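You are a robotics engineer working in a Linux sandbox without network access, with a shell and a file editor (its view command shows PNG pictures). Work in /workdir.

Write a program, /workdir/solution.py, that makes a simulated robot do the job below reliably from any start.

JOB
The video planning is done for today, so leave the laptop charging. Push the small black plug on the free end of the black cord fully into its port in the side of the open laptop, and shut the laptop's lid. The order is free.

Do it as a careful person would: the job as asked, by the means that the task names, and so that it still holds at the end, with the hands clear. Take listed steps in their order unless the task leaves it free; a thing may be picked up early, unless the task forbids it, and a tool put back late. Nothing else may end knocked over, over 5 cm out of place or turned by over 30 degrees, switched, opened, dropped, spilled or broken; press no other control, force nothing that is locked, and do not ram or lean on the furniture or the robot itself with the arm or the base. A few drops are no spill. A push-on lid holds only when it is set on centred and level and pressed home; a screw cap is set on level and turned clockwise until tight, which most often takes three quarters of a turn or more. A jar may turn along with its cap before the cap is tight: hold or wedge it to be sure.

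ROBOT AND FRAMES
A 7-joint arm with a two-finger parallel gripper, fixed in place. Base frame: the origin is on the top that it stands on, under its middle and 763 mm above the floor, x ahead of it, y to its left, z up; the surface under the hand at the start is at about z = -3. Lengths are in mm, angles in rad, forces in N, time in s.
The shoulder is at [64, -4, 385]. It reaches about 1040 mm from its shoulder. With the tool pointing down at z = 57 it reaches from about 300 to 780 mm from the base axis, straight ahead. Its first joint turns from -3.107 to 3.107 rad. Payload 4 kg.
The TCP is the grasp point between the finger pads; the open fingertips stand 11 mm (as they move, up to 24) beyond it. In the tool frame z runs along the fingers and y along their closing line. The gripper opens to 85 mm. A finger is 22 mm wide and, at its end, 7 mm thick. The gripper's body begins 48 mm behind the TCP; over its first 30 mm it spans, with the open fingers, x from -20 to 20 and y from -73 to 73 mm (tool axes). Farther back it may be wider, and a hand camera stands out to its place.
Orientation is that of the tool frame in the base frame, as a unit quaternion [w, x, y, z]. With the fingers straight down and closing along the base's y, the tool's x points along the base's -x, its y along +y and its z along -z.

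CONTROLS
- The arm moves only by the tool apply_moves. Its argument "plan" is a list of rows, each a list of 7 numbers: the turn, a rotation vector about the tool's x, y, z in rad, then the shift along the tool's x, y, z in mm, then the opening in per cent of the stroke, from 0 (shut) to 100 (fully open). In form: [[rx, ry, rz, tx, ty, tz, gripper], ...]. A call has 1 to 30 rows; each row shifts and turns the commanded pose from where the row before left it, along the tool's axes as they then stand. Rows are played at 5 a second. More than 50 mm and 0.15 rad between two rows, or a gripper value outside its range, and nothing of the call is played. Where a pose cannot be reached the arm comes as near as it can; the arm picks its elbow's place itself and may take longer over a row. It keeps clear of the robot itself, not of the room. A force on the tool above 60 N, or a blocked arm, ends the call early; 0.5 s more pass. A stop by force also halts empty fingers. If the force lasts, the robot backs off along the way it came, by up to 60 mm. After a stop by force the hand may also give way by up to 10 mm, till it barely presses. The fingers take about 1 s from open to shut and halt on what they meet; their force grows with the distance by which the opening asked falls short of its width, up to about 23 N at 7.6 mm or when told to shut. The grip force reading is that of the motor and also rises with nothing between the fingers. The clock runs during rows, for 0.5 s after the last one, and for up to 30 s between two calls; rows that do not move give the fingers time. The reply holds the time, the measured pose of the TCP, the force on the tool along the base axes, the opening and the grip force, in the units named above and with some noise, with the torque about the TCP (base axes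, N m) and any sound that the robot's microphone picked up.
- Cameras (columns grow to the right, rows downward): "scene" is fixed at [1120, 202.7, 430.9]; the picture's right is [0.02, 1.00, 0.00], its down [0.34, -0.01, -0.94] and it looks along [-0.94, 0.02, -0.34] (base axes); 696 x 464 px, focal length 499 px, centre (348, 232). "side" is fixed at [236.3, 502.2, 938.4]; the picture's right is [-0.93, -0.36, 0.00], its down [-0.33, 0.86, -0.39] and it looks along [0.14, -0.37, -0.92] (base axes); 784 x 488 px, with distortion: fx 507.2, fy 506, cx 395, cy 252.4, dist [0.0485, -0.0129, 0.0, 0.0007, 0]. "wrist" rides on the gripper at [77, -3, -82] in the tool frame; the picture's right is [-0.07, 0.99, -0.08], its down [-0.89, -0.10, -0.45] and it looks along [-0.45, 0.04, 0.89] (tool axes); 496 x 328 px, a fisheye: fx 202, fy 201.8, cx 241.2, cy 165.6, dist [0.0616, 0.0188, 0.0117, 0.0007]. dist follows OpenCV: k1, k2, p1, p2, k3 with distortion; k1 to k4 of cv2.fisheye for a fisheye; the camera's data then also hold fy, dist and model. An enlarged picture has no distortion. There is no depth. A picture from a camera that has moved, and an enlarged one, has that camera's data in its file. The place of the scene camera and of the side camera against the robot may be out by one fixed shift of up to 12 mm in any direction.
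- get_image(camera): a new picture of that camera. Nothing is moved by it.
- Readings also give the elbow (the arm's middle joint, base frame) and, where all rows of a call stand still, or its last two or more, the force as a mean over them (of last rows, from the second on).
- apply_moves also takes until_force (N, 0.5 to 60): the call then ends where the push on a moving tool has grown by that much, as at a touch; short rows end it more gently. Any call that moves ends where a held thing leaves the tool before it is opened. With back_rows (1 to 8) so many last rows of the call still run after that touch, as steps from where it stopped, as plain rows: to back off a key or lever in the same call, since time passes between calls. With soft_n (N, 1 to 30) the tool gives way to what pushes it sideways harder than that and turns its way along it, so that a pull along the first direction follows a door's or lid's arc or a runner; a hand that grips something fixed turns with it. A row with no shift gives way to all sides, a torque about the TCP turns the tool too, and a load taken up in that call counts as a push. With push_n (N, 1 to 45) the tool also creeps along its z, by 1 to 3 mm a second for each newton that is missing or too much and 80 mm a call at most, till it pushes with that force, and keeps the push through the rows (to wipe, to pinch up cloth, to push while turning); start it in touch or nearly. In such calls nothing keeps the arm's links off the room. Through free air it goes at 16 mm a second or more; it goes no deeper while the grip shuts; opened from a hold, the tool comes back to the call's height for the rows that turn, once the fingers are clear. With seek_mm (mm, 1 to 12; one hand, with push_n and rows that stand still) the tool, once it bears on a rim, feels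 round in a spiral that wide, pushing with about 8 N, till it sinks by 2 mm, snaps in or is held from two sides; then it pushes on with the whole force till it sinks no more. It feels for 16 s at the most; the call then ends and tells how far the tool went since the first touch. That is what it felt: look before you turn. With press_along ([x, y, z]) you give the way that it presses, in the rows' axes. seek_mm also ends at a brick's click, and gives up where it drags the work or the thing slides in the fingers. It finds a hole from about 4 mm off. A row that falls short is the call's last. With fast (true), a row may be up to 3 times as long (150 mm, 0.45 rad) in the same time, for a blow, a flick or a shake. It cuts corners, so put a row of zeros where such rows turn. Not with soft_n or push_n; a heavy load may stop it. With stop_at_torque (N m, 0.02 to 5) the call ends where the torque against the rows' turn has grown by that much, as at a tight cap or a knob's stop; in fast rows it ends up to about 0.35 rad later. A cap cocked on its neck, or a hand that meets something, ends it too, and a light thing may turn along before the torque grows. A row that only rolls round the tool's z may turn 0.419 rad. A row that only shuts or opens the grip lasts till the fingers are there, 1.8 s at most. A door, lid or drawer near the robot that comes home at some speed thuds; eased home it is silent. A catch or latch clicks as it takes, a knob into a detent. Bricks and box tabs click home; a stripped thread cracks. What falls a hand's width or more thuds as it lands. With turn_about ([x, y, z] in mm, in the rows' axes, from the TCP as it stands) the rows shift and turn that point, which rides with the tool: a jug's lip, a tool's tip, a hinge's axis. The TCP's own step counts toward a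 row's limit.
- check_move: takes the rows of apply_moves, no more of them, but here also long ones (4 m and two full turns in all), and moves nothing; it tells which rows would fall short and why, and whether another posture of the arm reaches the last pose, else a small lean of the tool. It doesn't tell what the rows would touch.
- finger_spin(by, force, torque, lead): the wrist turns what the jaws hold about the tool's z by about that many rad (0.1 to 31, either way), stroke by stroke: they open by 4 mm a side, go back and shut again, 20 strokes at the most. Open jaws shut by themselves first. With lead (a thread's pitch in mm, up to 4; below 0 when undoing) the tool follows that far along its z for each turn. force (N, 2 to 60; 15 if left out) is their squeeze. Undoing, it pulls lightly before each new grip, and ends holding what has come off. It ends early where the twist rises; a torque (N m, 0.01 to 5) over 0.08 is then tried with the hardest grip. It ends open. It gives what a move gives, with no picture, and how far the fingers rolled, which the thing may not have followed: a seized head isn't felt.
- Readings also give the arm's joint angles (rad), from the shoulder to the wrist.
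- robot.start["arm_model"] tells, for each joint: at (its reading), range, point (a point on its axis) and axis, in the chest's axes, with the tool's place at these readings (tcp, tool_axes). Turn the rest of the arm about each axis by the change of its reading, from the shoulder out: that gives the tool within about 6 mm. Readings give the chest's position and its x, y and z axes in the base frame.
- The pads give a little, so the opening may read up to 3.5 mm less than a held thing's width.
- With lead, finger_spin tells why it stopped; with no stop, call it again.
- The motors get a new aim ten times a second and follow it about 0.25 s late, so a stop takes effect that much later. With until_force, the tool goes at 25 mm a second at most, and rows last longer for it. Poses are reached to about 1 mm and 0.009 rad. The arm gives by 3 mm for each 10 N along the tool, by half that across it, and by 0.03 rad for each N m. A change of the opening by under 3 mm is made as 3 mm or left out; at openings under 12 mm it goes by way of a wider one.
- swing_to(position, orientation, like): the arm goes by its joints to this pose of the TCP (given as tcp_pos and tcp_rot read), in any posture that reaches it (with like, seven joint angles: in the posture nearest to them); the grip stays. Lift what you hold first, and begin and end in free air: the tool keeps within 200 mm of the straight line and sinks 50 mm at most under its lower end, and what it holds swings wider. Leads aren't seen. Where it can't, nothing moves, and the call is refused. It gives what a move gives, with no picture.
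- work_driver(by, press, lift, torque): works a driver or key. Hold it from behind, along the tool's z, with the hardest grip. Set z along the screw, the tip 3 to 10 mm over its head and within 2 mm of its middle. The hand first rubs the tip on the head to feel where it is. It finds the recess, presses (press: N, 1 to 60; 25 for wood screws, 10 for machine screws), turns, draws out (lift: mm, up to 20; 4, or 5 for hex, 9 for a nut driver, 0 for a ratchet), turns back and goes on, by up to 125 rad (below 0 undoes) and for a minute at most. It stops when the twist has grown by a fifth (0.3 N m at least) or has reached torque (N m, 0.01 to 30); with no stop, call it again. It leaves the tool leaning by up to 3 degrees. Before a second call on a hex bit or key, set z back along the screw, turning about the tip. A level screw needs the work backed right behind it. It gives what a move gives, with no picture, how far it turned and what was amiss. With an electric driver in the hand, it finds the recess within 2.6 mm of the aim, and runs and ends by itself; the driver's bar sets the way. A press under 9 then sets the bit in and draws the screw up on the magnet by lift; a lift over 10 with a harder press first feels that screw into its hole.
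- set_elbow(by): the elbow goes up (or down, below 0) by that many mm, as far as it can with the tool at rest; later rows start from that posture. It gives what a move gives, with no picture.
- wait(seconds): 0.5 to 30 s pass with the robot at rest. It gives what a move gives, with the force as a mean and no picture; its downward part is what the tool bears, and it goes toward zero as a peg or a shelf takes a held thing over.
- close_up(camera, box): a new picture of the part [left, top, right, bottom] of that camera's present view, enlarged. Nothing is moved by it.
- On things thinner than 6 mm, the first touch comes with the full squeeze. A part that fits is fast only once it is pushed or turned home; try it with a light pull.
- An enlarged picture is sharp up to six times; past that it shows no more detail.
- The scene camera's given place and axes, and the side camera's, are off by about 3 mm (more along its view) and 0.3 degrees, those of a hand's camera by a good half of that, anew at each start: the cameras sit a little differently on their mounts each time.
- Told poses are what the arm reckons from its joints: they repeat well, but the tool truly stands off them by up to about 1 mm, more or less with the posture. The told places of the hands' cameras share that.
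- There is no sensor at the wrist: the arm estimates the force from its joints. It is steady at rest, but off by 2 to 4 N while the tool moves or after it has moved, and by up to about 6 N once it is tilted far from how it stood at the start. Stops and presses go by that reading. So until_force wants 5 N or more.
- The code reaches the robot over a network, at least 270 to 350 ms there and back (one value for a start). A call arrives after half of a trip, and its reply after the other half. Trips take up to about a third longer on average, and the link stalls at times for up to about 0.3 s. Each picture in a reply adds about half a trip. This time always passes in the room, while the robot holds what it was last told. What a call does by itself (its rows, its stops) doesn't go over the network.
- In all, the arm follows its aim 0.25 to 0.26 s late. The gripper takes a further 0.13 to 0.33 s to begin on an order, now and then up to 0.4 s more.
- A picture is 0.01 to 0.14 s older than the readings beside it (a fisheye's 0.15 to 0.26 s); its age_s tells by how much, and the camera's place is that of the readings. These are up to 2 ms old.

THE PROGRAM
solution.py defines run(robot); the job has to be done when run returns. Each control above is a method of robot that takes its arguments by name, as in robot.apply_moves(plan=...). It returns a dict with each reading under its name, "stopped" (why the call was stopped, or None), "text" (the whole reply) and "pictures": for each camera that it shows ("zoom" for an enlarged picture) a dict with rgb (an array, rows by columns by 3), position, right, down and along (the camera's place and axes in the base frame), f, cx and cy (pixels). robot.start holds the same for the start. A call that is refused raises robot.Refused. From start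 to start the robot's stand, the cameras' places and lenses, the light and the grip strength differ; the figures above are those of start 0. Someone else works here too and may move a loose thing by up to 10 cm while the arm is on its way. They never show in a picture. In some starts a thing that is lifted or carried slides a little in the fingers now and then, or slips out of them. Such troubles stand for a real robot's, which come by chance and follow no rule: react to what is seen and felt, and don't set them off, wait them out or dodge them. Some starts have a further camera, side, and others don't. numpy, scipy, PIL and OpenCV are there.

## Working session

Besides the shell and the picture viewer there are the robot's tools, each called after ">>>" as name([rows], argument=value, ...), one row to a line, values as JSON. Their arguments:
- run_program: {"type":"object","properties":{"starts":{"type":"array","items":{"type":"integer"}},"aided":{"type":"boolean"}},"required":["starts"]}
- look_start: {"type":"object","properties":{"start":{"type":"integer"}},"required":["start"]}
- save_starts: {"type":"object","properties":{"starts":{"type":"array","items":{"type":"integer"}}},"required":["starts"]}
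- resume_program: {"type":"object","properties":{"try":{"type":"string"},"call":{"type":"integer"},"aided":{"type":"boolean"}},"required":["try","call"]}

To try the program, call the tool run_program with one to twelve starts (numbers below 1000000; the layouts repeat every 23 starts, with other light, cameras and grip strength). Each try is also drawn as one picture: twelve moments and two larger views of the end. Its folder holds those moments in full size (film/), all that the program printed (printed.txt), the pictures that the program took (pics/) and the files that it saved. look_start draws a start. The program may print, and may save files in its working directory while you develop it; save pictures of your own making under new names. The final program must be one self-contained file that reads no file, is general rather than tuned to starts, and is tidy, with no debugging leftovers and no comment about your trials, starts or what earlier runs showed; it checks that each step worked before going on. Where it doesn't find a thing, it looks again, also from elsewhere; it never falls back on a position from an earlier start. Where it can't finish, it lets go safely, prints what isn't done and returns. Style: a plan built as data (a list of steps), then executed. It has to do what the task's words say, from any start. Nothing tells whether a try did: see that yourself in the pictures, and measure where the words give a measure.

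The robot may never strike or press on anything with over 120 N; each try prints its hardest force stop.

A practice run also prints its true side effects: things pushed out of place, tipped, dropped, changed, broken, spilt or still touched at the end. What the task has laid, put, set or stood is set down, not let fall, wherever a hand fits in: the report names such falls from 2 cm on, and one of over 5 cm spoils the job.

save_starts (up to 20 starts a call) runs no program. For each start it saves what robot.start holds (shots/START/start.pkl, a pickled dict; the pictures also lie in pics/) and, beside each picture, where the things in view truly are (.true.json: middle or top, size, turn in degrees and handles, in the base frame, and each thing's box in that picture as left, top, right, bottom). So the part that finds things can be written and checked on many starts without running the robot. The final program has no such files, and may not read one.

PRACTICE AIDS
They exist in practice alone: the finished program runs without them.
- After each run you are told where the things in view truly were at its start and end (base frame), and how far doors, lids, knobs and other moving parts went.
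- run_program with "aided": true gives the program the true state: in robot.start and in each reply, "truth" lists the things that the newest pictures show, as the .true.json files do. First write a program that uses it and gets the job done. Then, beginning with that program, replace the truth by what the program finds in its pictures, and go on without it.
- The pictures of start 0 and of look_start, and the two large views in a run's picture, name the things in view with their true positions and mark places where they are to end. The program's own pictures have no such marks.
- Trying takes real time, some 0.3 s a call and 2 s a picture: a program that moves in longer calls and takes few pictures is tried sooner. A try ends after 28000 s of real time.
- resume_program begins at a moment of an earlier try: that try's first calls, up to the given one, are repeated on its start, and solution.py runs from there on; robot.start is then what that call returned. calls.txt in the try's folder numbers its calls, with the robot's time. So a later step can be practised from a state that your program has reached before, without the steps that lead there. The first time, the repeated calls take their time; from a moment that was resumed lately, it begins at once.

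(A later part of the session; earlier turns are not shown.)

```bash
cd /workdir && cat dev/final.py
```

```text
"""Plugs the charger into the laptop and shuts the laptop's lid.

Everything is found with the wrist camera and by touch. Lengths are in mm, angles in rad and
forces in N; places are in the base frame. PLAN, at the end, lists the steps.
"""
from collections import Counter
from dataclasses import dataclass
from typing import Callable

import cv2
import numpy as np
from scipy.ndimage import gaussian_filter1d
from scipy.optimize import least_squares
from scipy.spatial.transform import Rotation

UP = np.array([0.0, 0.0, 1.0])
DEGREE = np.pi / 180

# The robot.
SHOULDER = np.array([60.0, 0.0, 385.0])
ELBOW_UP = [0.6, 0.4, 0.0, 1.4, 0.0, 1.3, -0.4]
STROKE = 85.0
FINGERTIP = 23.5        # how far the nearly shut fingers stand beyond the TCP
CLEAR_HEIGHT = 290.0    # with the TCP this high, the hand passes over the open lid
CLEAR_REACH = 650.0     # how far from the shoulder it gets at that height
LOOKOUTS = [(400, 250, 370), (400, 30, 370), (330, 430, 370), (560, 250, 370), (400, -220, 370)]

# The rough build of the laptop and the plug.
DECK_WIDTH, DECK_DEPTH = 304.0, 210.0
DECK_HEIGHT, SHUT_HEIGHT, PORT_HEIGHT = 11.0, 18.0, 7.1    # over the table
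HINGE_INSET = 2.0                   # from the deck's back edge
LID_MIDDLE, LID_BACK = 4.3, 7.3     # off the plane through the hinge
BODY_LENGTH, BODY_WIDTH, BODY_HEIGHT, PIN_LENGTH = 26.0, 11.0, 10.0, 10.0

# How they are handled.
PLUG_OPENING = 28.0
GRIP_SETBACK = 5.0      # from the body's middle to the pads' middle: keeps the fingers off the laptop
CARRY_HEIGHT = 17.0
OVERSHOOT = 4.5         # the arm is springy, so aiming this far past home makes the push
HOME_GAP = 1.2          # the widest gap between body and laptop that counts as home
MOST_SHOVE = 30.0       # how far pushing the plug may move the laptop in all
LID_BITE = 42.0         # how far the fingers reach over the lid's top edge
UPRIGHT, LOW = 90 * DEGREE, 54 * DEGREE


class Setback(Exception):
    """A step's check showed that the step didn't work."""


def require(condition, otherwise):
    if not condition:
        raise Setback(otherwise)


# ---------------------------------------------------------------------------------- geometry

def heading(yaw):
    return np.array([np.cos(yaw), np.sin(yaw), 0.0])


def level_axes(yaw):
    return heading(yaw), heading(yaw + np.pi / 2)


def at_height(point, height):
    return np.array([point[0], point[1], height])


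def turned(axis, angle):
    return Rotation.from_rotvec(axis * angle).as_matrix()


def pointing_down(yaw, lean=0.0):
    """Tool axes with the camera's side toward `yaw` and the fingers leaning that way by `lean`."""
    ahead, left = level_axes(yaw)
    return turned(left, -lean) @ np.column_stack([ahead, -left, -UP])


def span(low, high, step):
    return np.arange(low, high + step / 2, step)


def plane(origin, row_axis, rows, column_axis, columns):
    """A grid of points in space, rows by columns by 3."""
    return origin + rows[:, None, None] * row_axis + columns[None, :, None] * column_axis


@dataclass
class Laptop:
    """The middle of the laptop's level top, the way that its port faces, and its size."""
    middle: np.ndarray
    yaw: float
    width: float
    depth: float

    @property
    def side(self):
        return level_axes(self.yaw)[0]

    @property
    def back(self):
        return level_axes(self.yaw)[1]

    @property
    def hinge(self):
        return self.middle + self.back * (self.depth / 2 - HINGE_INSET)

    @property
    def lid_length(self):
        return self.depth - HINGE_INSET

    def edges(self):
        """For each edge: its outward normal, its distance from the middle and half its length."""
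        w, d = self.width / 2, self.depth / 2
        return [(self.side, w, d), (-self.side, w, d), (self.back, d, w), (-self.back, d, w)]

    def on_lid(self, angle, radius, off=0.0, along=0.0):
        """A point of the lid when open by `angle`: `radius` from the hinge, `off` toward its back."""
        return self.hinge + self.side * along + turned(self.side, -angle) @ (UP * off - self.back * radius)


# ------------------------------------------------------------------------------------ seeing

class View:
    """A picture that is read by places in space instead of by pixels."""

    def __init__(self, picture):
        self.lens = picture
        self.position = np.array(picture["position"], float)
        self.axes = np.array([picture["right"], picture["down"], picture["along"]], float)
        self.grey = np.asarray(picture["rgb"], np.float32).mean(axis=2)

    def pixels(self, points):
        x, y, z = np.moveaxis((points - self.position) @ self.axes.T, -1, 0)
        lens = self.lens
        if lens.get("model") == "fisheye":
            radius = np.hypot(x, y) + 1e-9
            angle = np.arctan2(radius, z)
            scale = angle * np.polyval([*lens["dist"][::-1], 1.0], angle ** 2) / radius
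        else:
            scale = 1 / np.maximum(z, 1.0)
        return lens["cx"] + lens["f"] * x * scale, lens["cy"] + lens.get("fy", lens["f"]) * y * scale

    def covers(self, points):
        u, v = self.pixels(points)
        height, width = self.grey.shape
        return (u > 1) & (u < width - 2) & (v > 1) & (v < height - 2)

    def brightness(self, grid):
        u, v = self.pixels(grid)
        return cv2.remap(self.grey, np.float32(u), np.float32(v), cv2.INTER_LINEAR,
                         borderMode=cv2.BORDER_REPLICATE)

    def tone(self, grid):
        """Log brightness, whose differences hardly depend on the light."""
        return np.log(self.brightness(grid) + 10)


def along_ray(eye, points, height):
    """Where the lines of sight through `points` reach `height`."""
    rays = points - eye
    return eye + rays * (height - eye[2]) / rays[..., 2:]


def spot_deck(view, near):
    """The deck-sized bright rectangle with the clearest four edges: (fit from 0 to 1, laptop)."""
    step, best = 3.0, (0.0, None)
    ticks = span(-360, 360, step)
    for yaw in span(-40, 40, 2) * DEGREE:
        side, back = level_axes(yaw)
        grid = plane(near, back, ticks, side, ticks)
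        tone = cv2.GaussianBlur(view.tone(grid), (0, 0), 0.8)
        rise_back, rise_side = (np.clip(rise / 0.2, -1, 1) for rise in np.gradient(tone))
        rise_side = cv2.blur(rise_side, (1, int(0.9 * DECK_DEPTH / step) | 1))
        rise_back = cv2.blur(rise_back, (int(0.9 * DECK_WIDTH / step) | 1, 1))
        for scale in span(0.92, 1.08, 0.02):
            w, d = (round(scale * size / 2 / step) for size in (DECK_WIDTH, DECK_DEPTH))
            edges = np.array([np.roll(rise_side, w, 1), -np.roll(rise_side, -w, 1),
                              np.roll(rise_back, d, 0), -np.roll(rise_back, -d, 0)])
            fit = (edges.min(axis=0) + edges.mean(axis=0))[d:-d, w:-w] / 2
            row, column = np.unravel_index(fit.argmax(), fit.shape)
            if fit.max() > best[0]:
                best = fit.max(), Laptop(grid[row + d, column + w], yaw, 2 * w * step, 2 * d * step)
    return best


def edge_points(view, near, normal, stations, reach):
    """Where the view falls from bright to dark along `normal`, at stations along a level edge."""
    grid = plane(near, np.cross(UP, normal), stations, normal, span(-reach, reach, 0.2))
    slope = gaussian_filter1d(view.brightness(grid), 3, axis=1, order=1, mode="nearest")
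    return grid[np.arange(len(grid)), slope.argmin(axis=1)]


def fit_deck(views, laptop):
    """Fits place, height, turn and size to several views: (share of edge points that agree, laptop)."""
    def misfit(values, sightings):
        trial = Laptop(values[:3], *values[3:])
        errors = [[(trial.width - DECK_WIDTH) / 5]]
        for eye, edge, points in sightings:
            normal, distance, _ = trial.edges()[edge]
            errors.append((along_ray(eye, points, trial.middle[2]) - trial.middle) @ normal - distance)
        return np.concatenate(errors)

    for reach in (9, 4):
        seen = []
        for view in views:
            for index, (outward, offset, half) in enumerate(laptop.edges()):
                found = edge_points(view, laptop.middle + outward * offset, outward,
                                    np.linspace(-0.75, 0.75, 25) * half, reach)
                seen.append((view.position, index, found[view.covers(found)]))
        fit = least_squares(misfit, [*laptop.middle, laptop.yaw, laptop.width, laptop.depth], args=(seen,),
                            loss="soft_l1", f_scale=0.5, x_scale=[1, 1, 1, 0.01, 1, 1])
        laptop = Laptop(fit.x[:3], *fit.x[3:])
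    return np.mean(np.abs(fit.fun) < 1.5), laptop


def spot_lid(views, laptop):
    """The opening at which all views show the lid's bright top rim over its black frame: (fit, angle)."""
    angles = span(70, 145, 0.25) * DEGREE
    stations = np.linspace(-0.3, 0.42, 15)[:, None] * laptop.width * laptop.side
    best = (0.0, None)
    for radius in laptop.lid_length + span(-8, 6, 1):
        rim = np.array([laptop.on_lid(angle, radius, 1.5) + stations for angle in angles])
        fit = 1.0
        for view in views:
            outward = np.cross(laptop.side, rim - view.position)
            outward /= np.linalg.norm(outward, axis=2, keepdims=True)
            bright, *dark = (view.tone(rim + outward * by) for by in (1.2, -1.2, -3.5))
            fit = fit * np.tanh(np.maximum(bright - np.max(dark, axis=0), 0)).mean(axis=1) ** (1 / len(views))
        if fit.max() > best[0]:
            best = fit.max(), angles[fit.argmax()]
    return best


@dataclass
class Pattern:
    """How a thing looks in a plane. A patch is (from, to) along the first axis, then the second."""
    contrasts: list     # (brighter patch, darker patch, a clear difference in tone)
    plain: tuple = ()   # patches of even tone


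def mirrored(bright, dark, contrast):
    """A contrast together with its mirror image across the first axis."""
    def flip(patch):
        return patch[0], patch[1], -patch[3], -patch[2]
    return [(bright, dark, contrast), (flip(bright), flip(dark), contrast)]


# From above, about the body's middle, first axis toward the cord: a flat top with dark edges.
BODY = Pattern([*mirrored((-11, 0, 3, 4.4), (-11, 0, 4.8, 5.8), 0.2),
                *mirrored((0, 11, 3, 4.4), (0, 11, 4.8, 5.8), 0.2),
                ((10.4, 11.8, -4, 4), (12.2, 13.4, -5, 5), 0.2)],
               plain=((-10, 9, -2.2, 2.2),))
# The same with the shiny pin ahead of it.
PLUG = Pattern([*BODY.contrasts,
                *mirrored((-22, -18, -0.7, 0.7), (-22, -18, 1.4, 4.2), 0.4),
                *mirrored((-18, -14, -0.7, 0.7), (-18, -14, 1.4, 4.2), 0.4),
                ((-22.6, -19, -0.7, 0.7), (-27, -23.4, -1.6, 1.6), 0.3),
                ((-17, -13.4, -0.7, 0.7), (-11, 11, -3, 3), 0.4)],
               plain=BODY.plain)
# The pin alone, about its tip, as it shows between the fingers.
PIN = Pattern([*mirrored((0, 6, -1.6, 1.6), (0, 6, 1.9, 3.4), 0.5),
               ((-1.3, 0.7, -1, 1), (-2.9, -1.4, -1, 1), 0.5)])
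# In the laptop's side, first axis upward: a small black square under the bright top.
PORT = Pattern([*mirrored((-2, 2, 3.6, 5.2), (-1.4, 2.4, -2.2, 2.2), 0.4),
                *mirrored((-1.4, 2.2, 2.4, 4.4), (-1.4, 2.2, 0.4, 2.4), 0.4),
                ((2.8, 4.2, -2, 2), (0.6, 2.6, -2, 2), 0.4),
                ((-4.4, -2, -2, 2), (-1.4, 2.4, -2, 2), 0.4),
                ((12.6, 16, -3, 3), (2.8, 4.2, -3, 3), 0.4)],
               plain=((3.2, 4, -3, 3),))


def best_match(view, pattern, near, axes, reach, step):
    """Where in a plane round `near` the view fits the pattern best: (fit from 0 to 1, place)."""
    patches = np.abs([patch for pair in pattern.contrasts for patch in pair[:2]])
    rim = np.ceil([patches[:, :2].max() / step, patches[:, 2:].max() / step]).astype(int) + 1
    count = np.round(np.array(reach) / step).astype(int)
    rows, columns = ((np.arange(-n, n) + 0.5) * step for n in rim + count)
    sums, squares = cv2.integral2(view.tone(plane(near, axes[0], rows, axes[1], columns)))

    def mean(patch, table=sums):
        x0, x1, y0, y1 = np.round(np.array(patch) / step).astype(int) + np.repeat(rim, 2)
        a, b, c, d = (table[x:x + 2 * count[0] + 1, y:y + 2 * count[1] + 1] for x in (x0, x1) for y in (y0, y1))
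        return np.float32(a - b - c + d) / np.float32((x1 - x0) * (y1 - y0))

    fit = 1.0
    for bright, dark, contrast in pattern.contrasts:
        fit = fit * np.tanh(np.maximum(mean(bright) - mean(dark), 0) / contrast)
    for patch in pattern.plain:
        fit = fit * np.exp((mean(patch) ** 2 - mean(patch, squares)) / 0.07 ** 2)
    offset = (np.unravel_index(fit.argmax(), fit.shape) - count) * step
    return fit.max() ** (1 / len(pattern.contrasts)), near + offset @ np.array(axes)


def best_turned_match(view, pattern, near, yaws, reach, step):
    """The same for a level pattern whose turn isn't known: (fit, place, yaw)."""
    matches = [(*best_match(view, pattern, near, level_axes(yaw), (reach, reach), step), yaw) for yaw in yaws]
    return max(matches, key=lambda match: match[0])


# ------------------------------------------------------------------------------------ moving

class Arm:
    """Moves the hand to poses, each (position, axes), and keeps its readings and what was heard."""

    def __init__(self, robot):
        self.robot = robot
        self.sounds = ""
        self.read(robot.start)
        self.aim = self.position, self.axes
        self.opening = min(self.width, STROKE)
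        self.first_view, self.first_pose = self.look_round(), self.aim

    def read(self, reply):
        self.position = np.array(reply["tcp_pos"], float)
        self.axes = Rotation.from_quat(np.roll(reply["tcp_rot"], -1)).as_matrix()
        self.width = reply["grip_width"]
        self.sounds += str(reply.get("heard") or "")

    def rows(self, way, step):
        """Rows that lead in straight lines from the present aim through the poses of `way`."""
        (position, axes), rows = self.aim, []
        for goal, goal_axes in way:
            shift, turn = goal - position, Rotation.from_matrix(axes.T @ goal_axes).as_rotvec()
            count = int(max(np.linalg.norm(shift) / step, np.linalg.norm(turn) / 0.14)) + 1
            for _ in range(count):
                rows.append(np.r_[turn / count, axes.T @ shift / count, 100 * self.opening / STROKE].tolist())
                axes = axes @ turned(turn, 1 / count)
            position = goal
        return rows

    def can_follow(self, *way):
        return "would fall short" not in self.robot.check_move(plan=self.rows(way, 100)[:30])["text"]

    def try_move(self, *way, step=45, **options):
        """Follows `way` by `step` a row, comes to rest, and tells whether it got to the end."""
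        rows = self.rows([*way, way[-1]], step)
        for first in range(0, len(rows), 30):
            reply = self.robot.apply_moves(plan=rows[first:first + 30], **options)
            self.read(reply)
            if reply["stopped"] or "out of reach" in reply["text"]:
< truncated lines 343-433 >
...         arm.swing(lookout, pointing_down(0))
            fit, laptop = spot_deck(arm.look_round(), at_height(lookout, DECK_HEIGHT) - 40 * heading(0))
            if fit < 0.65:
                continue
            views = []
            for out in (90, 270):
                arm.hover(laptop.middle + laptop.side * out, laptop.yaw, 330)
                views.append(arm.look_at(laptop.middle + laptop.side * 20, 200))
            agreed, laptop = fit_deck(views, laptop)
            if agreed > 0.75 and abs(laptop.width / DECK_WIDTH - 1) < 0.1:
                self.laptop = laptop
                self.seen_table = laptop.middle[2] - (SHUT_HEIGHT if self.lid_angle == 0 else DECK_HEIGHT)
                return
        raise Setback("the laptop isn't to be seen")

    def see_port(self, view, near, reach):
        fit, place = best_match(view, PORT, near, (UP, self.laptop.back), (8, reach), 0.2)
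        if fit > 0.8:
            self.port = along_ray(view.position, place, near[2])
        return fit > 0.8

    def find_port(self):
        arm, laptop = self.arm, self.laptop
        axes = pointing_down(laptop.yaw)
        wall = at_height(laptop.middle + laptop.side * laptop.width / 2, self.seen_table + PORT_HEIGHT)
        arm.move((arm.high_over(wall + laptop.side * 80 + laptop.back * 55), axes))
        for along, out in ((55, 70), (70, 55), (0, 70), (-55, 70)):
            near = wall + laptop.back * along
            arm.move((near + laptop.side * out + UP * 45, axes))
            if self.see_port(arm.look_at(near, 50), near, 32):
                return
        raise Setback("the port isn't to be seen")

    # The plug.

    def find_plug(self):
        arm, laptop = self.arm, self.laptop
        for out, along in ((130, -20), (60, 40), (130, 170), (130, -210), (300, 80), (300, -120)):
            near = at_height(self.port + laptop.side * out + laptop.back * along, self.seen_table + BODY_HEIGHT - 1)
            arm.hover(near, laptop.yaw)
            fit, place, yaw = best_turned_match(arm.look_at(near, 160), PLUG, near,
                                                span(-180, 175, 5) * DEGREE, 140, 0.7)
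            if fit < 0.6:
                continue
            arm.hover(place, laptop.yaw)
            fit, self.plug, self.plug_yaw = best_turned_match(arm.look_at(place, 50), PLUG, place,
                                                              yaw + span(-8, 8, 0.5) * DEGREE, 15, 0.2)
            if fit > 0.75:
                return
        raise Setback("the plug isn't to be seen")

    def over_plug(self, body, yaw, height):
        """The hand's pose with its fingertips `height` over the table where they grip the body."""
        axes = pointing_down(yaw, self.lean)
        return at_height(body + heading(yaw) * GRIP_SETBACK, self.seen_table + height) - axes[:, 2] * FINGERTIP, axes

    def held_tip(self):
        return self.arm.position + self.arm.axes @ self.pin

    def see_pin(self, view, near, yaw):
        fit, tip = best_match(view, PIN, near, level_axes(yaw), (9, 7), 0.1)
        seen = fit > 0.6
        self.pin = self.arm.axes.T @ ((tip if seen else near) - self.arm.position)
        return seen

    def pick_up_plug(self):
        arm, yaw = self.arm, self.plug_yaw
        arm.opening = PLUG_OPENING
        for self.lean in (0.0, 0.15, 0.3):
            place, axes = self.over_plug(self.plug, yaw, 22)
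            way = [(arm.high_over(place), axes), (place + UP * 80, axes), (place, axes)]
            if arm.can_follow(*way, self.over_plug(self.plug * 1.02, yaw, 0)):
                break
        arm.move(*way)
        require(arm.feel_down(40, 6), "the fingers didn't reach the table")
        table = arm.position[2] - FINGERTIP * np.cos(self.lean) - 11 * np.sin(self.lean)
        require(abs(table - self.seen_table) < 11, "the fingers met something over the table")
        arm.move(arm.shifted(UP * 2))
        arm.grip(0)
        self.grip_height = arm.position[2]
        require(abs(arm.width - BODY_WIDTH) < 3, "the fingers didn't close on the plug's body")
        tip = at_height(self.plug - heading(yaw) * (BODY_LENGTH / 2 + PIN_LENGTH), self.seen_table + BODY_HEIGHT / 2)
        self.see_pin(arm.look_at(tip, 25), tip, yaw)
        self.pin_as_taken, self.felt_table = self.pin, table

    def before_port(self, gap, above=0.0):
        """The hand's pose with the pin's tip `gap` short of the port and `above` its axis."""
        axes = pointing_down(self.laptop.yaw, self.lean)
        height = self.grip_height + PORT_HEIGHT - BODY_HEIGHT / 2 + above
        return at_height(self.port + self.laptop.side * gap - axes @ self.pin, height), axes

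    def sight_pin_and_port(self):
        """One look between the fingers shows that the plug hasn't slid, and where the port is from it."""
        view = self.arm.look_at(self.port, 35)
        require(self.see_pin(view, self.held_tip(), self.laptop.yaw), "the pin doesn't show between the fingers")
        require(np.linalg.norm(self.pin - self.pin_as_taken) < 1.1, "the plug has slid in the fingers")
        require(self.see_port(view, self.port, 6), "the port isn't where it was")

    def bring_plug_to_port(self):
        arm = self.arm
        arm.move(arm.shifted(UP * CARRY_HEIGHT), step=10)
        arm.move(self.before_port(38, CARRY_HEIGHT - 2), step=20)
        self.sight_pin_and_port()
        arm.move(self.before_port(20, CARRY_HEIGHT - 2), self.before_port(12), self.before_port(9), step=10)
        self.sight_pin_and_port()
        arm.move(self.before_port(4))

    def wall_gap(self, view, root, stations):
        """How far the laptop's side lies ahead of the pin's root."""
        side = self.laptop.side
        edge = edge_points(view, at_height(root - side * 4, self.laptop.middle[2]), side, np.array(stations), 10)
        return np.median((root - edge) @ side)

    def push(self, distance):
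        """One brisk stroke: under a slow one a laptop on a smooth table creeps away."""
        self.arm.try_move(self.arm.shifted(-self.laptop.side * (distance + OVERSHOOT)), step=8)

    def release_plug(self):
        """Takes nearly all of the push off, without pulling, and opens."""
        arm, side = self.arm, self.laptop.side
        arm.try_move(arm.shifted(side * max(0, (arm.position - arm.aim[0]) @ side - 1)))
        arm.grip(PLUG_OPENING)
        self.grip_height = None

    def push_plug_home(self):
        arm, side = self.arm, self.laptop.side
        gap = (self.held_tip() - self.port) @ side + PIN_LENGTH
        arm.sounds = ""
        for _ in range(4):
            if self.shoved > MOST_SHOVE:
                break
            self.push(gap)
            root = self.held_tip() + side * PIN_LENGTH
            gap = max(0, self.wall_gap(arm.look_at(root, 25), root, (-3.5, -3, 3, 3.5)))
            moved = max(0, (self.port - root) @ side + gap)
            self.port, self.shoved = self.port - side * moved, self.shoved + moved
            if gap > PIN_LENGTH - 1.5 or ("snap" in arm.sounds and gap < HOME_GAP):
                break
        if gap > PIN_LENGTH - 1.5 and "snap" not in arm.sounds:
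            arm.move(self.before_port(25), step=10)
            raise Setback("the pin didn't enter the port")
        self.release_plug()

    def make_sure_of_plug(self):
        """Checks from above that the body lies against the laptop, and pushes again if it doesn't."""
        arm, laptop = self.arm, self.laptop
        for pushes_left in (2, 1, 0):
            arm.hover(self.port, laptop.yaw)
            near = self.port + laptop.side * BODY_LENGTH / 2 + UP * (BODY_HEIGHT / 2 - 1)
            view = arm.look_at(near, 60)
            fit, body, _ = best_turned_match(view, BODY, near, laptop.yaw + span(-6, 6, 1) * DEGREE, 25, 0.2)
            require(fit > 0.6, "the plug isn't at the port")
            gap = self.wall_gap(view, body - laptop.side * BODY_LENGTH / 2, (-12, -10, -8, 8, 10, 12))
            if gap < HOME_GAP:
                return
            require(pushes_left and gap < PIN_LENGTH - 1.5 and self.shoved < MOST_SHOVE, "the plug isn't fully in")
            place, axes = self.over_plug(body, laptop.yaw, self.felt_table - self.seen_table + 4 + 11 * self.lean)
            arm.opening = PLUG_OPENING
            arm.move((arm.high_over(place), axes), (place + UP * 20, axes))
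            arm.move((place, axes), step=4, until_force=8)
            arm.grip(0)
            self.push(gap)
            self.shoved += OVERSHOOT
            self.release_plug()

    # The lid.

    def measure_lid(self):
        arm, laptop = self.arm, self.laptop
        for stations in ((-150, 70), (-220, -60)):
            views = []
            for along in stations:
                arm.hover(laptop.hinge + laptop.side * 110 + laptop.back * along, laptop.yaw, 350)
                views.append(arm.look_at(laptop.on_lid(115 * DEGREE, laptop.lid_length, along=30), 150))
            fit, angle = spot_lid(views, laptop)
            if fit > 0.45:
                self.lid_angle = angle
                return
        raise Setback("the lid's top edge isn't to be seen")

    def astride_lid(self, angle, hold, bite=LID_BITE, askew=0.0):
        """The hand's pose with its fingertips `bite` past the lid's top edge.

        `hold` is (place along the edge, lean in the lid's plane); `askew` tips the hand forward out of that plane.
        """
        laptop, (along, lean) = self.laptop, hold
        square = turned(laptop.side, UPRIGHT - angle) @ pointing_down(laptop.yaw, lean)
        axes = turned(laptop.side, askew) @ square
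        tips = laptop.on_lid(angle, laptop.lid_length, LID_MIDDLE, along) + (square if bite > 0 else axes)[:, 2] * bite
        return tips - axes[:, 2] * FINGERTIP, axes

    def turn_lid(self, goal, holds):
        """Grips the lid's top edge and turns it about the hinge: unlike a push, that leaves the laptop in place."""
        arm, angle = self.arm, self.lid_angle
        if angle < goal + 3 * DEGREE:
            return
        askew = max(0, angle - 107 * DEGREE)
        for hold in holds:
            way_in = [self.astride_lid(angle, hold, -35, askew)]
            way_in += [self.astride_lid(angle, hold, LID_BITE * part, askew * (1 - part)) for part in (0, 0.5, 1)]
            if arm.can_follow(*way_in, *(self.astride_lid(a, hold) for a in np.linspace(angle, goal, 4)[1:]),
                              self.astride_lid(goal, hold, -25)):
                break
        else:
            raise Setback("the lid's top edge is out of reach")
        arm.opening = 50
        arm.move(way_in[0])
        self.on_lid = True
        arm.move(*way_in[1:], step=5, until_force=10)
        arm.grip(0)
        require(1.5 < arm.width < 10, "the fingers didn't close on the lid")
        arrived = arm.try_move(*(self.astride_lid(a, hold) for a in np.linspace(angle, goal, 14)[1:]))
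        self.lid_angle = np.arctan2(-arm.axes[2, 2], arm.axes[:, 2] @ self.laptop.back)
        require(arrived and arm.width > 1.5, "the lid didn't follow the hand")
        self.leave_lid()

    def leave_lid(self):
        self.arm.grip(max(self.arm.opening, 26))
        self.arm.try_move(self.arm.shifted(-self.arm.axes[:, 2] * (LID_BITE + 25)), step=25)
        self.on_lid = False

    def bring_lid_upright(self):
        self.turn_lid(UPRIGHT, [(0, 0.3), (60, 0.5), (-60, 0.3), (110, 0.65), (0, 0.6), (-100, 0.5)])

    def tip_lid_forward(self):
        along = np.clip(SHOULDER[0] + 360 - self.laptop.hinge[0], -110, 110)
        self.turn_lid(LOW, [(along, 0.0), (110, -0.25), (along, 0.3), (110, -0.5)])

    def press_lid_shut(self):
        """Follows the lid down with the shut fingertips on its back, then presses until it lies on the deck."""
        arm, laptop = self.arm, self.laptop
        axes = pointing_down(laptop.yaw)
        along = np.clip(SHOULDER[0] + 320 - laptop.hinge[0], -90, 90)
        arc = [(laptop.on_lid(angle, 0.8 * laptop.lid_length, LID_BACK, along) + laptop.back * 7 + UP * FINGERTIP, axes)
               for angle in np.linspace(self.lid_angle + 4 * DEGREE, 4 * DEGREE, 16)]
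        arm.opening = 0
        arm.move(arm.shifted(UP * 30), (arc[0][0] + UP * 80, axes), (arc[0][0] + UP * 10, axes))
        arm.sounds = ""
        arm.move(*arc)
        for force in (8, 25, 45):
            require(arm.feel_down(30, force), "the lid isn't under the fingers")
            table, margin = (self.seen_table, 8) if self.felt_table is None else (self.felt_table, 3)
            down = abs(arm.position[2] - FINGERTIP - SHUT_HEIGHT - table) < margin
            if down and "click" in arm.sounds:
                break
        require(down, "the lid doesn't lie on the deck")
        self.lid_angle = 0
        arm.rise()

    def let_go(self):
        """Sets down or frees whatever the hand has, and lifts the hand clear."""
        arm = self.arm
        if self.on_lid:
            self.leave_lid()
        if self.grip_height is not None:
            if arm.width > 2:
                arm.feel_down(arm.position[2] - self.grip_height, 6)
            arm.grip(PLUG_OPENING)
            self.grip_height = None
        arm.rise()


# ---------------------------------------------------------------------------------- the plan

@dataclass
class Step:
    goal: str           # the part of the job that the step serves
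    action: Callable
    back: int           # how many steps to go back after a setback
    tries: int = 3


PLUG_IN, SHUT_LID = "plug the charger in", "shut the lid"

PLAN = [
    Step(PLUG_IN, Job.find_laptop, back=0, tries=2),
    Step(PLUG_IN, Job.find_port, back=1),
    Step(PLUG_IN, Job.find_plug, back=2, tries=2),
    Step(PLUG_IN, Job.pick_up_plug, back=1, tries=5),
    Step(PLUG_IN, Job.bring_plug_to_port, back=4, tries=7),
    Step(PLUG_IN, Job.push_plug_home, back=5),
    Step(PLUG_IN, Job.make_sure_of_plug, back=6, tries=2),
    Step(SHUT_LID, Job.find_laptop, back=0, tries=2),
    Step(SHUT_LID, Job.measure_lid, back=1),
    Step(SHUT_LID, Job.bring_lid_upright, back=2),
    Step(SHUT_LID, Job.tip_lid_forward, back=0),
    Step(SHUT_LID, Job.press_lid_shut, back=0),
    Step(PLUG_IN, Job.make_sure_of_plug, back=12, tries=2),
]


def run(robot):
    job, setbacks, given_up = Job(robot), Counter(), {}
    index = 0
    while index < len(PLAN):
        step = PLAN[index]
        try:
            if step.goal not in given_up and not (step.goal == SHUT_LID and job.lid_angle == 0):
                step.action(job)
            index += 1
        except (Setback, robot.Refused) as trouble:
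            print(f"{step.action.__name__}: {trouble}")
            job.let_go()
            setbacks[index] += 1
            if setbacks[index] < step.tries:
                index -= step.back
            else:
                given_up[step.goal] = trouble
    job.let_go()
    for goal, trouble in given_up.items():
        print(f"Not done: {goal} ({trouble}).")
    if not given_up:
        print("The plug is home and the lid is shut.")
```

```bash
cd /workdir && cat dev/wrap.py && ls runs | tail -30
```

```text
# ======== dev logging wrapper
import pickle, time
np.set_printoptions(suppress=True, precision=2, linewidth=200)
LOG = open('log.txt', 'w')
def log(*a): print(*a, file=LOG, flush=True)
TRUTH = {}; STATE = {'n': 0, 'depth': 0, 't': 0}
def fmt(x):
    if isinstance(x, tuple): return ' '.join(fmt(y) for y in x)
    if isinstance(x, (float, np.floating)): return f'{x:.3f}'
    if isinstance(x, Laptop): return f'hinge {x.hinge} yaw {x.yaw/DEGREE:.2f} {x.width:.1f}x{x.depth:.1f}'
    return str(x)
def traced(f):
    def g(*a, **k):
        STATE['depth'] += 1
        try: r = f(*a, **k)
        finally: STATE['depth'] -= 1
        if not STATE['depth']:
            pat = [n for n in ('BODY', 'PLUG', 'PIN', 'PORT') if len(a) > 1 and a[1] is globals()[n]]
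            log('   ', f.__name__, *pat, f'v{STATE["n"]}', fmt(r), ('d', r[1] - a[2])[1] if pat else '')
        return r
    return g
for _n in ('spot_deck', 'fit_deck', 'spot_lid', 'best_match', 'best_turned_match'): globals()[_n] = traced(globals()[_n])
Job.wall_gap = traced(Job.wall_gap)
class Spy:
    def __init__(s, r): s.r = r; s.start = r.start; s.Refused = r.Refused; s.note(r.start)
    def note(s, rep):
        for t in rep.get('truth') or []: TRUTH[t['name']] = t
    def __getattr__(s, name):
        def call(**k):
            rep = getattr(s.r, name)(**k); s.note(rep); STATE['t'] = rep.get('time_s', STATE['t'])
            if name in ('close_up', 'get_image'):
                STATE['n'] += 1; pickle.dump({'pictures': rep['pictures'], 'truth': list(TRUTH.values())}, open(f'v{STATE["n"]}.pkl', 'wb'))
            elif name == 'check_move':
                if 'fall short' in rep['text']: log('    check', rep['text'][:200])
            else:
                log('      mv', rep['tcp_pos'], 'F', rep['contact_force'], 'w', rep['grip_width'], rep.get('heard') or '', (rep['stopped'] or '')[:90], *[v for k_, v in rep.items() if 'reach' in k_])
            return rep
        return call
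def truth():
    if 'laptop lid' not in TRUTH or 'charging plug' not in TRUTH: return ''
    lid, pl = TRUTH['laptop lid'], TRUTH['charging plug']; ax = -np.array(lid['axis']); ax /= np.linalg.norm(ax)
    d = np.array(pl['centre']) - lid['pivot']
    return f"piv {lid['pivot']} lid {lid['now']} ({lid['now']*DEGREE:.3f}) plug {pl['centre']} {pl['yaw']-90} tilt {pl['tilt']} seat {d@ax-165:.1f}"
def stepped(f):
    def g(job):
        log(f.__name__, 't', STATE['t'], truth())
        try: HOOK(f.__name__, job); f(job)
        except Exception as e: log('  SETBACK', repr(e)); raise
    g.__name__ = f.__name__
    return g
def HOOK(name, job): pass
_run = run
def run(robot):
    for s in PLAN: s.action = stepped(s.action)
    _run(Spy(robot)); log('END', STATE['t'], truth())
007_start2
007_start3
007_start4
007_start5
007_start6
007_start7
007_start8
007_start9
008_start1
009_start1
010_start1
010_start3
010_start4
011_start1
011_start24
011_start3
011_start47
012_start1
012_start10
012_start47
013_start1
014_start1
015_start1
016_start1
017_start1
018_start10
019_start0
020_start0
020_start1
020_start3
```

```bash
cd /workdir && sed -n 335,440p dev/final.py
```

```text
    def try_move(self, *way, step=45, **options):
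        """Follows `way` by `step` a row, comes to rest, and tells whether it got to the end."""
        rows = self.rows([*way, way[-1]], step)
        for first in range(0, len(rows), 30):
            reply = self.robot.apply_moves(plan=rows[first:first + 30], **options)
            self.read(reply)
            if reply["stopped"] or "out of reach" in reply["text"]:
                break
        else:
            if np.linalg.norm(self.position - way[-1][0]) < 20:
                self.aim = way[-1]
                return True
        self.aim = self.position, self.axes
        return False

    def move(self, *way, **options):
        require(self.try_move(*way, **options), "the hand was stopped on its way")

    def shifted(self, by):
        return self.aim[0] + by, self.aim[1]

    def swing(self, position, axes):
        turn = np.roll(Rotation.from_matrix(axes).as_quat(), 1)
        reply = self.robot.swing_to(position=position.tolist(), orientation=turn.tolist(), like=ELBOW_UP)
        self.read(reply)
        self.aim = (self.position, self.axes) if reply["stopped"] else (position, axes)

    def grip(self, opening):
        self.opening = opening
        self.try_move(self.aim)

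    def feel_down(self, distance, force):
        """Lowers the hand slowly and tells whether it met something."""
        return not self.try_move(self.shifted(-UP * distance), step=2, until_force=force)

    @staticmethod
    def high_over(point, height=CLEAR_HEIGHT):
        """The place above `point`, clear of what is on the table, or the nearest one in reach."""
        out = at_height(point - SHOULDER, 0)
        return at_height(SHOULDER + out * min(1, CLEAR_REACH / np.linalg.norm(out)), height)

    def rise(self):
        position, axes = self.aim
        if position[2] < CLEAR_HEIGHT - 5:
            self.try_move(self.shifted(UP * 40), (self.high_over(position), axes))

    def hover(self, point, yaw, height=CLEAR_HEIGHT):
        """Brings the camera straight over `point`, as nearly as the arm can."""
        position, first_axes = self.first_pose
        axes = pointing_down(yaw)
        camera = axes @ first_axes.T @ (self.first_view.position - position)
        self.rise()
        self.try_move((self.high_over(point - camera, height), axes))

    def look_round(self):
        return View(self.robot.get_image(camera="wrist")["pictures"]["wrist"])

    def look_at(self, point, radius):
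        """An enlarged view of what lies within `radius` of `point`."""
        view, (position, axes) = self.first_view, self.first_pose
        point = position + axes @ self.axes.T @ (point - self.position)
        size = np.array(view.grey.shape[::-1])
        half = max(view.lens["f"] * np.arctan(radius / np.linalg.norm(point - view.position)), size[0] / 12)
        half = np.minimum(half, size / 2)
        middle = np.clip(view.pixels(point), half, size - half)
        box = [int(edge) for edge in (*(middle - half), *(middle + half))]
        return View(self.robot.close_up(camera="wrist", box=box)["pictures"]["zoom"])


# ----------------------------------------------------------------------------------- the job

class Job:
    """The steps, and what they have found out so far. Each step raises Setback if it didn't work."""

    def __init__(self, robot):
        self.arm = Arm(robot)
        self.laptop = None
        self.seen_table = None      # the table's height by the camera
        self.felt_table = None      # and by the fingers
        self.port = None            # the middle of the port's mouth
        self.plug = None            # the middle of the lying plug's body
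        self.plug_yaw = None        # the way from its pin to its cord
        self.lean = 0.0             # of the hand that holds the plug
        self.grip_height = None     # of the TCP when it took the plug; None with no plug in the hand
        self.pin = None             # the held pin's tip, in tool axes
        self.pin_as_taken = None
        self.shoved = 0.0           # how far pushing the plug has moved the laptop
        self.lid_angle = None
        self.on_lid = False         # whether the fingers are astride the lid

    # The laptop and its port.

    def find_laptop(self):
        arm = self.arm
        arm.rise()
        arm.grip(STROKE)
        for lookout in np.array(LOOKOUTS, float):
            arm.swing(lookout, pointing_down(0))
            fit, laptop = spot_deck(arm.look_round(), at_height(lookout, DECK_HEIGHT) - 40 * heading(0))
            if fit < 0.65:
                continue
            views = []
            for out in (90, 270):
                arm.hover(laptop.middle + laptop.side * out, laptop.yaw, 330)
                views.append(arm.look_at(laptop.middle + laptop.side * 20, 200))
            agreed, laptop = fit_deck(views, laptop)
```

```bash
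cd /workdir && cat runs/020_start0/log.txt | cut -c1-220; ls runs/020_start0; cat dev/mont.py
```

```text
find_laptop t 0 piv [330.0, 379.0, 8.0] lid 127.4 (2.224) plug [601.0, 286.0, 2.0] 32.0 tilt 90 seat 102.1
      mv [468.4, -25.2, 346.1] F [0.0, 0.0, 0.1] w 85.3  
      mv [399.8, 250.5, 370.2] F [-0.3, -0.9, -1.5] w 85.3  
    spot_deck v2 0.995 hinge [328.17 387.97  11.  ] yaw 2.00 312.0x216.0 
      mv [345.4, 278.3, 329.7] F [1.2, 0.1, -0.4] w 85.3  
      mv [526.5, 284.5, 329.7] F [-0.7, -0.2, -0.5] w 85.3  
    fit_deck v4 1.000 hinge [329.23 382.6   10.86] yaw 1.84 305.0x210.6 
find_port t 12.2 piv [330.0, 379.0, 8.0] lid 127.4 (2.224) plug [601.0, 286.0, 2.0] 32.0 tilt 90 seat 102.1
      mv [562.8, 342.0, 289.7] F [0.0, -1.6, -1.0] w 85.3  
      mv [553.1, 341.4, 51.5] F [-0.6, -0.3, -0.8] w 85.3  
    best_match PORT v5 0.949 [483.07 343.2    6.36] [-0.13  4.   -0.6 ]
find_plug t 16.4 piv [330.0, 379.0, 8.0] lid 127.4 (2.224) plug [601.0, 286.0, 2.0] 32.0 tilt 90 seat 102.1
      mv [552.7, 341.5, 290.7] F [0.9, -0.4, -0.3] w 85.3  
      mv [538.5, 321.1, 289.9] F [0.6, 0.2, -0.7] w 85.3  
    best_turned_match PLUG v6 0.789 [599.25 290.35   8.86] 0.611 [-15.08 -37.05   0.  ]
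      mv [523.3, 283.5, 290.3] F [0.3, 0.3, 0.4] w 85.3  
    best_turned_match PLUG v7 0.963 [599.69 290.41   8.86] 0.585 [0.44 0.05 0.  ]
pick_up_plug t 23.2 piv [330.0, 379.0, 8.0] lid 127.4 (2.224) plug [601.0, 286.0, 2.0] 32.0 tilt 90 seat 102.1
      mv [603.5, 293.3, 44.5] F [-0.2, -1.3, -0.8] w 28.3  
      mv [603.5, 293.5, 21.3] F [0.3, -0.5, 0.9] w 28.3  stopped in row 15: the force on the tool changed by as much as was asked; the commanded po
      mv [603.3, 293.7, 23.8] F [0.1, -0.4, -1.1] w 28.3  
      mv [603.4, 293.7, 23.7] F [0.6, -0.6, -0.6] w 11.2  
    best_match PIN v8 0.729 [576.11 279.47   4.86] [-4.4   1.76  0.  ]
bring_plug_to_port t 34.2 piv [330.0, 379.0, 8.0] lid 127.4 (2.224) plug [598.0, 289.0, 2.0] 34.0 tilt 90 seat 99.2
      mv [603.4, 293.1, 40.0] F [1.1, 0.3, -1.5] w 11.2  
      mv [552.4, 341.5, 40.5] F [1.0, 0.2, -0.2] w 11.2  
    best_match PIN v9 0.961 [521.6  343.46  21.5 ] [-0.2  -0.11  0.  ]
    best_match PORT v9 0.967 [483.76 343.02   7.16] [ 0.01 -0.2   0.2 ]
      mv [523.1, 340.4, 25.8] F [1.1, -1.0, -0.4] w 11.2  
    best_match PIN v10 0.973 [492.4  342.75   6.8 ] [0.09 0.2  0.  ]
    best_match PORT v10 0.928 [483.53 342.42   6.76] [ 0.02 -0.6  -0.2 ]
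      mv [518.9, 339.9, 25.8] F [1.9, -0.4, -0.8] w 11.2  
push_plug_home t 42.1 piv [330.0, 379.0, 8.0] lid 127.4 (2.224) plug [512.0, 340.0, 4.0] 2.0 tilt 90 seat 15.3
      mv [503.7, 339.8, 25.4] F [6.4, 1.2, -2.9] w 11.2 snap 
    wall_gap v11 0.200 
      mv [503.8, 339.8, 25.2] F [3.1, 1.3, -1.5] w 11.2  
      mv [502.7, 338.8, 25.3] F [0.9, 0.1, -0.4] w 28.1  
make_sure_of_plug t 47.4 piv [330.0, 379.0, 8.0] lid 127.4 (2.224) plug [497.0, 340.0, 4.0] 2.0 tilt 90 seat 0.3
      mv [501.8, 339.3, 289.5] F [-0.3, -1.1, -0.2] w 28.1  
      mv [406.4, 335.3, 289.7] F [1.5, -0.1, -0.4] w 28.1  
    best_turned_match BODY v12 0.962 [496.83 343.23  10.96] 0.015 [0.79 0.41 0.  ]
    wall_gap v12 1.600 
      mv [501.4, 342.8, 44.4] F [0.4, -0.3, -1.6] w 28.1  
      mv [501.6, 343.3, 24.5] F [-1.2, 0.3, 1.2] w 28.1  
      mv [501.9, 340.0, 24.1] F [-0.7, -3.1, 0.8] w 11.2  
      mv [500.9, 339.7, 24.6] F [5.8, -2.4, 0.2] w 11.2  
      mv [501.0, 339.8, 24.4] F [2.1, -2.9, 0.1] w 11.2  
      mv [499.8, 343.1, 25.0] F [-0.6, -1.7, -0.8] w 28.1  
      mv [498.7, 343.6, 289.7] F [0.4, -0.8, -0.5] w 28.1  
      mv [406.4, 336.0, 289.3] F [0.3, -1.6, -0.9] w 28.1  
    best_turned_match BODY v13 0.967 [496.22 343.42  10.96] 0.032 [0.18 0.61 0.  ]
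    wall_gap v13 0.800 
find_laptop t 66.9 piv [330.0, 379.0, 8.0] lid 127.4 (2.224) plug [497.0, 340.0, 3.0] 2.0 tilt 91 seat 0.3
      mv [406.7, 336.0, 289.0] F [0.3, -1.4, -0.8] w 84.8  
      mv [399.8, 250.0, 369.9] F [0.9, 0.2, -0.8] w 84.8  
    spot_deck v14 0.996 hinge [328.17 387.97  11.  ] yaw 2.00 312.0x216.0 
      mv [345.4, 279.1, 329.5] F [1.8, -0.8, 0.7] w 84.8  
      mv [526.2, 284.3, 330.2] F [-0.9, -1.2, -0.1] w 84.8  
    fit_deck v16 1.000 hinge [329.39 382.79  10.79] yaw 1.84 305.0x210.6 
measure_lid t 75.9 piv [330.0, 379.0, 8.0] lid 127.4 (2.224) plug [497.0, 340.0, 3.0] 2.0 tilt 91 seat 0.3
      mv [368.3, 229.2, 349.8] F [0.7, -1.2, -0.9] w 84.8  
      mv [360.9, 450.0, 349.5] F [-0.7, -0.7, -0.4] w 84.8  
    spot_lid v18 0.760 2.234 
bring_lid_upright t 80.9 piv [330.0, 379.0, 8.0] lid 127.4 (2.224) plug [497.0, 340.0, 3.0] 2.0 tilt 91 seat 0.3
      mv [307.3, 529.8, 225.7] F [0.0, 0.0, 0.4] w 49.9  
      mv [330.5, 503.6, 157.9] F [0.5, -0.1, 0.0] w 49.9  
      mv [330.4, 502.2, 159.0] F [-0.7, -3.1, 2.1] w 4.4  
      mv [334.0, 387.1, 202.4] F [-2.8, 1.5, 1.7] w 4.4  
      mv [335.0, 387.6, 201.6] F [0.3, -0.3, 0.6] w 26.0  
      mv [314.7, 387.1, 265.7] F [-0.2, -0.2, -0.9] w 26.0  
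tip_lid_forward t 97.4 piv [330.0, 379.0, 8.0] lid 91.1 (1.590) plug [497.0, 340.0, 3.0] 2.0 tilt 91 seat 0.3
      mv [420.1, 391.8, 277.8] F [-1.7, 0.8, -0.8] w 49.9  
      mv [419.7, 391.7, 201.0] F [-0.2, -0.1, 1.7] w 49.9  
      mv [419.8, 391.3, 200.8] F [-0.1, -1.1, 1.6] w 4.4  
      mv [423.5, 275.6, 169.1] F [-1.8, -3.1, 5.9] w 4.4  
      mv [423.4, 275.6, 169.0] F [-0.5, 0.4, 1.6] w 26.0  
      mv [424.0, 238.5, 221.2] F [-0.6, -0.3, -0.3] w 26.0  
press_lid_shut t 113.4 piv [330.0, 379.0, 8.0] lid 55.0 (0.960) plug [497.0, 340.0, 3.0] 2.0 tilt 91 seat 0.3
      mv [382.4, 310.4, 189.8] F [-0.4, -0.1, 0.4] w 0.0  
      mv [385.4, 225.3, 52.9] F [-1.1, 0.1, 1.7] w 0.0 click 
      mv [385.3, 225.8, 39.5] F [0.2, -0.1, 2.0] w 0.0  stopped in row 11: the force on the tool changed by as much as was asked; the commanded po
      mv [384.4, 225.6, 290.4] F [-0.1, -0.2, -1.2] w 0.0  
make_sure_of_plug t 125.6 piv [330.0, 379.0, 8.0] lid -0.0 (-0.000) plug [497.0, 340.0, 3.0] 2.0 tilt 91 seat 0.3
      mv [406.2, 336.8, 289.4] F [-0.5, -1.2, -0.1] w 0.0  
    best_turned_match BODY v19 0.960 [496.43 343.22  10.96] 0.015 [0.39 0.41 0.  ]
    wall_gap v19 1.000 
END 127.3 piv [330.0, 379.0, 8.0] lid -0.0 (-0.000) plug [497.0, 340.0, 3.0] 2.0 tilt 91 seat 0.3
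calls.txt
film
film.png
log.txt
pics
printed.txt
solution.py
v1.pkl
v10.pkl
v11.pkl
v12.pkl
v13.pkl
v14.pkl
v15.pkl
v16.pkl
v17.pkl
v18.pkl
v19.pkl
v2.pkl
v3.pkl
v4.pkl
v5.pkl
v6.pkl
v7.pkl
v8.pkl
v9.pkl
import sys,pickle,cv2,numpy as np
def load(f):
    if f.endswith('.pkl'):
        d=pickle.load(open(f,'rb'))
        if 'pictures' in d: d=list(d['pictures'].values())[0]
        return d['rgb'][:,:,::-1].copy()
    return cv2.imread(f)
def mont(ims,cols,out,gamma=1.0):
    H=max(i.shape[0] for i in ims);W=max(i.shape[1] for i in ims)
    rows=(len(ims)+cols-1)//cols
    M=np.zeros((H*rows,W*cols,3),np.uint8)
    for k,i in enumerate(ims):
        if i.ndim==2: i=cv2.cvtColor(i,cv2.COLOR_GRAY2BGR)
        M[k//cols*H:k//cols*H+i.shape[0],k%cols*W:k%cols*W+i.shape[1]]=i
    M=(255*(M/255.)**gamma).astype(np.uint8)
    cv2.imwrite(out,M)
if __name__=='__main__':
    mont([load(f) for f in sys.argv[3:]],int(sys.argv[1]),'dev/m.png',float(sys.argv[2]))
```

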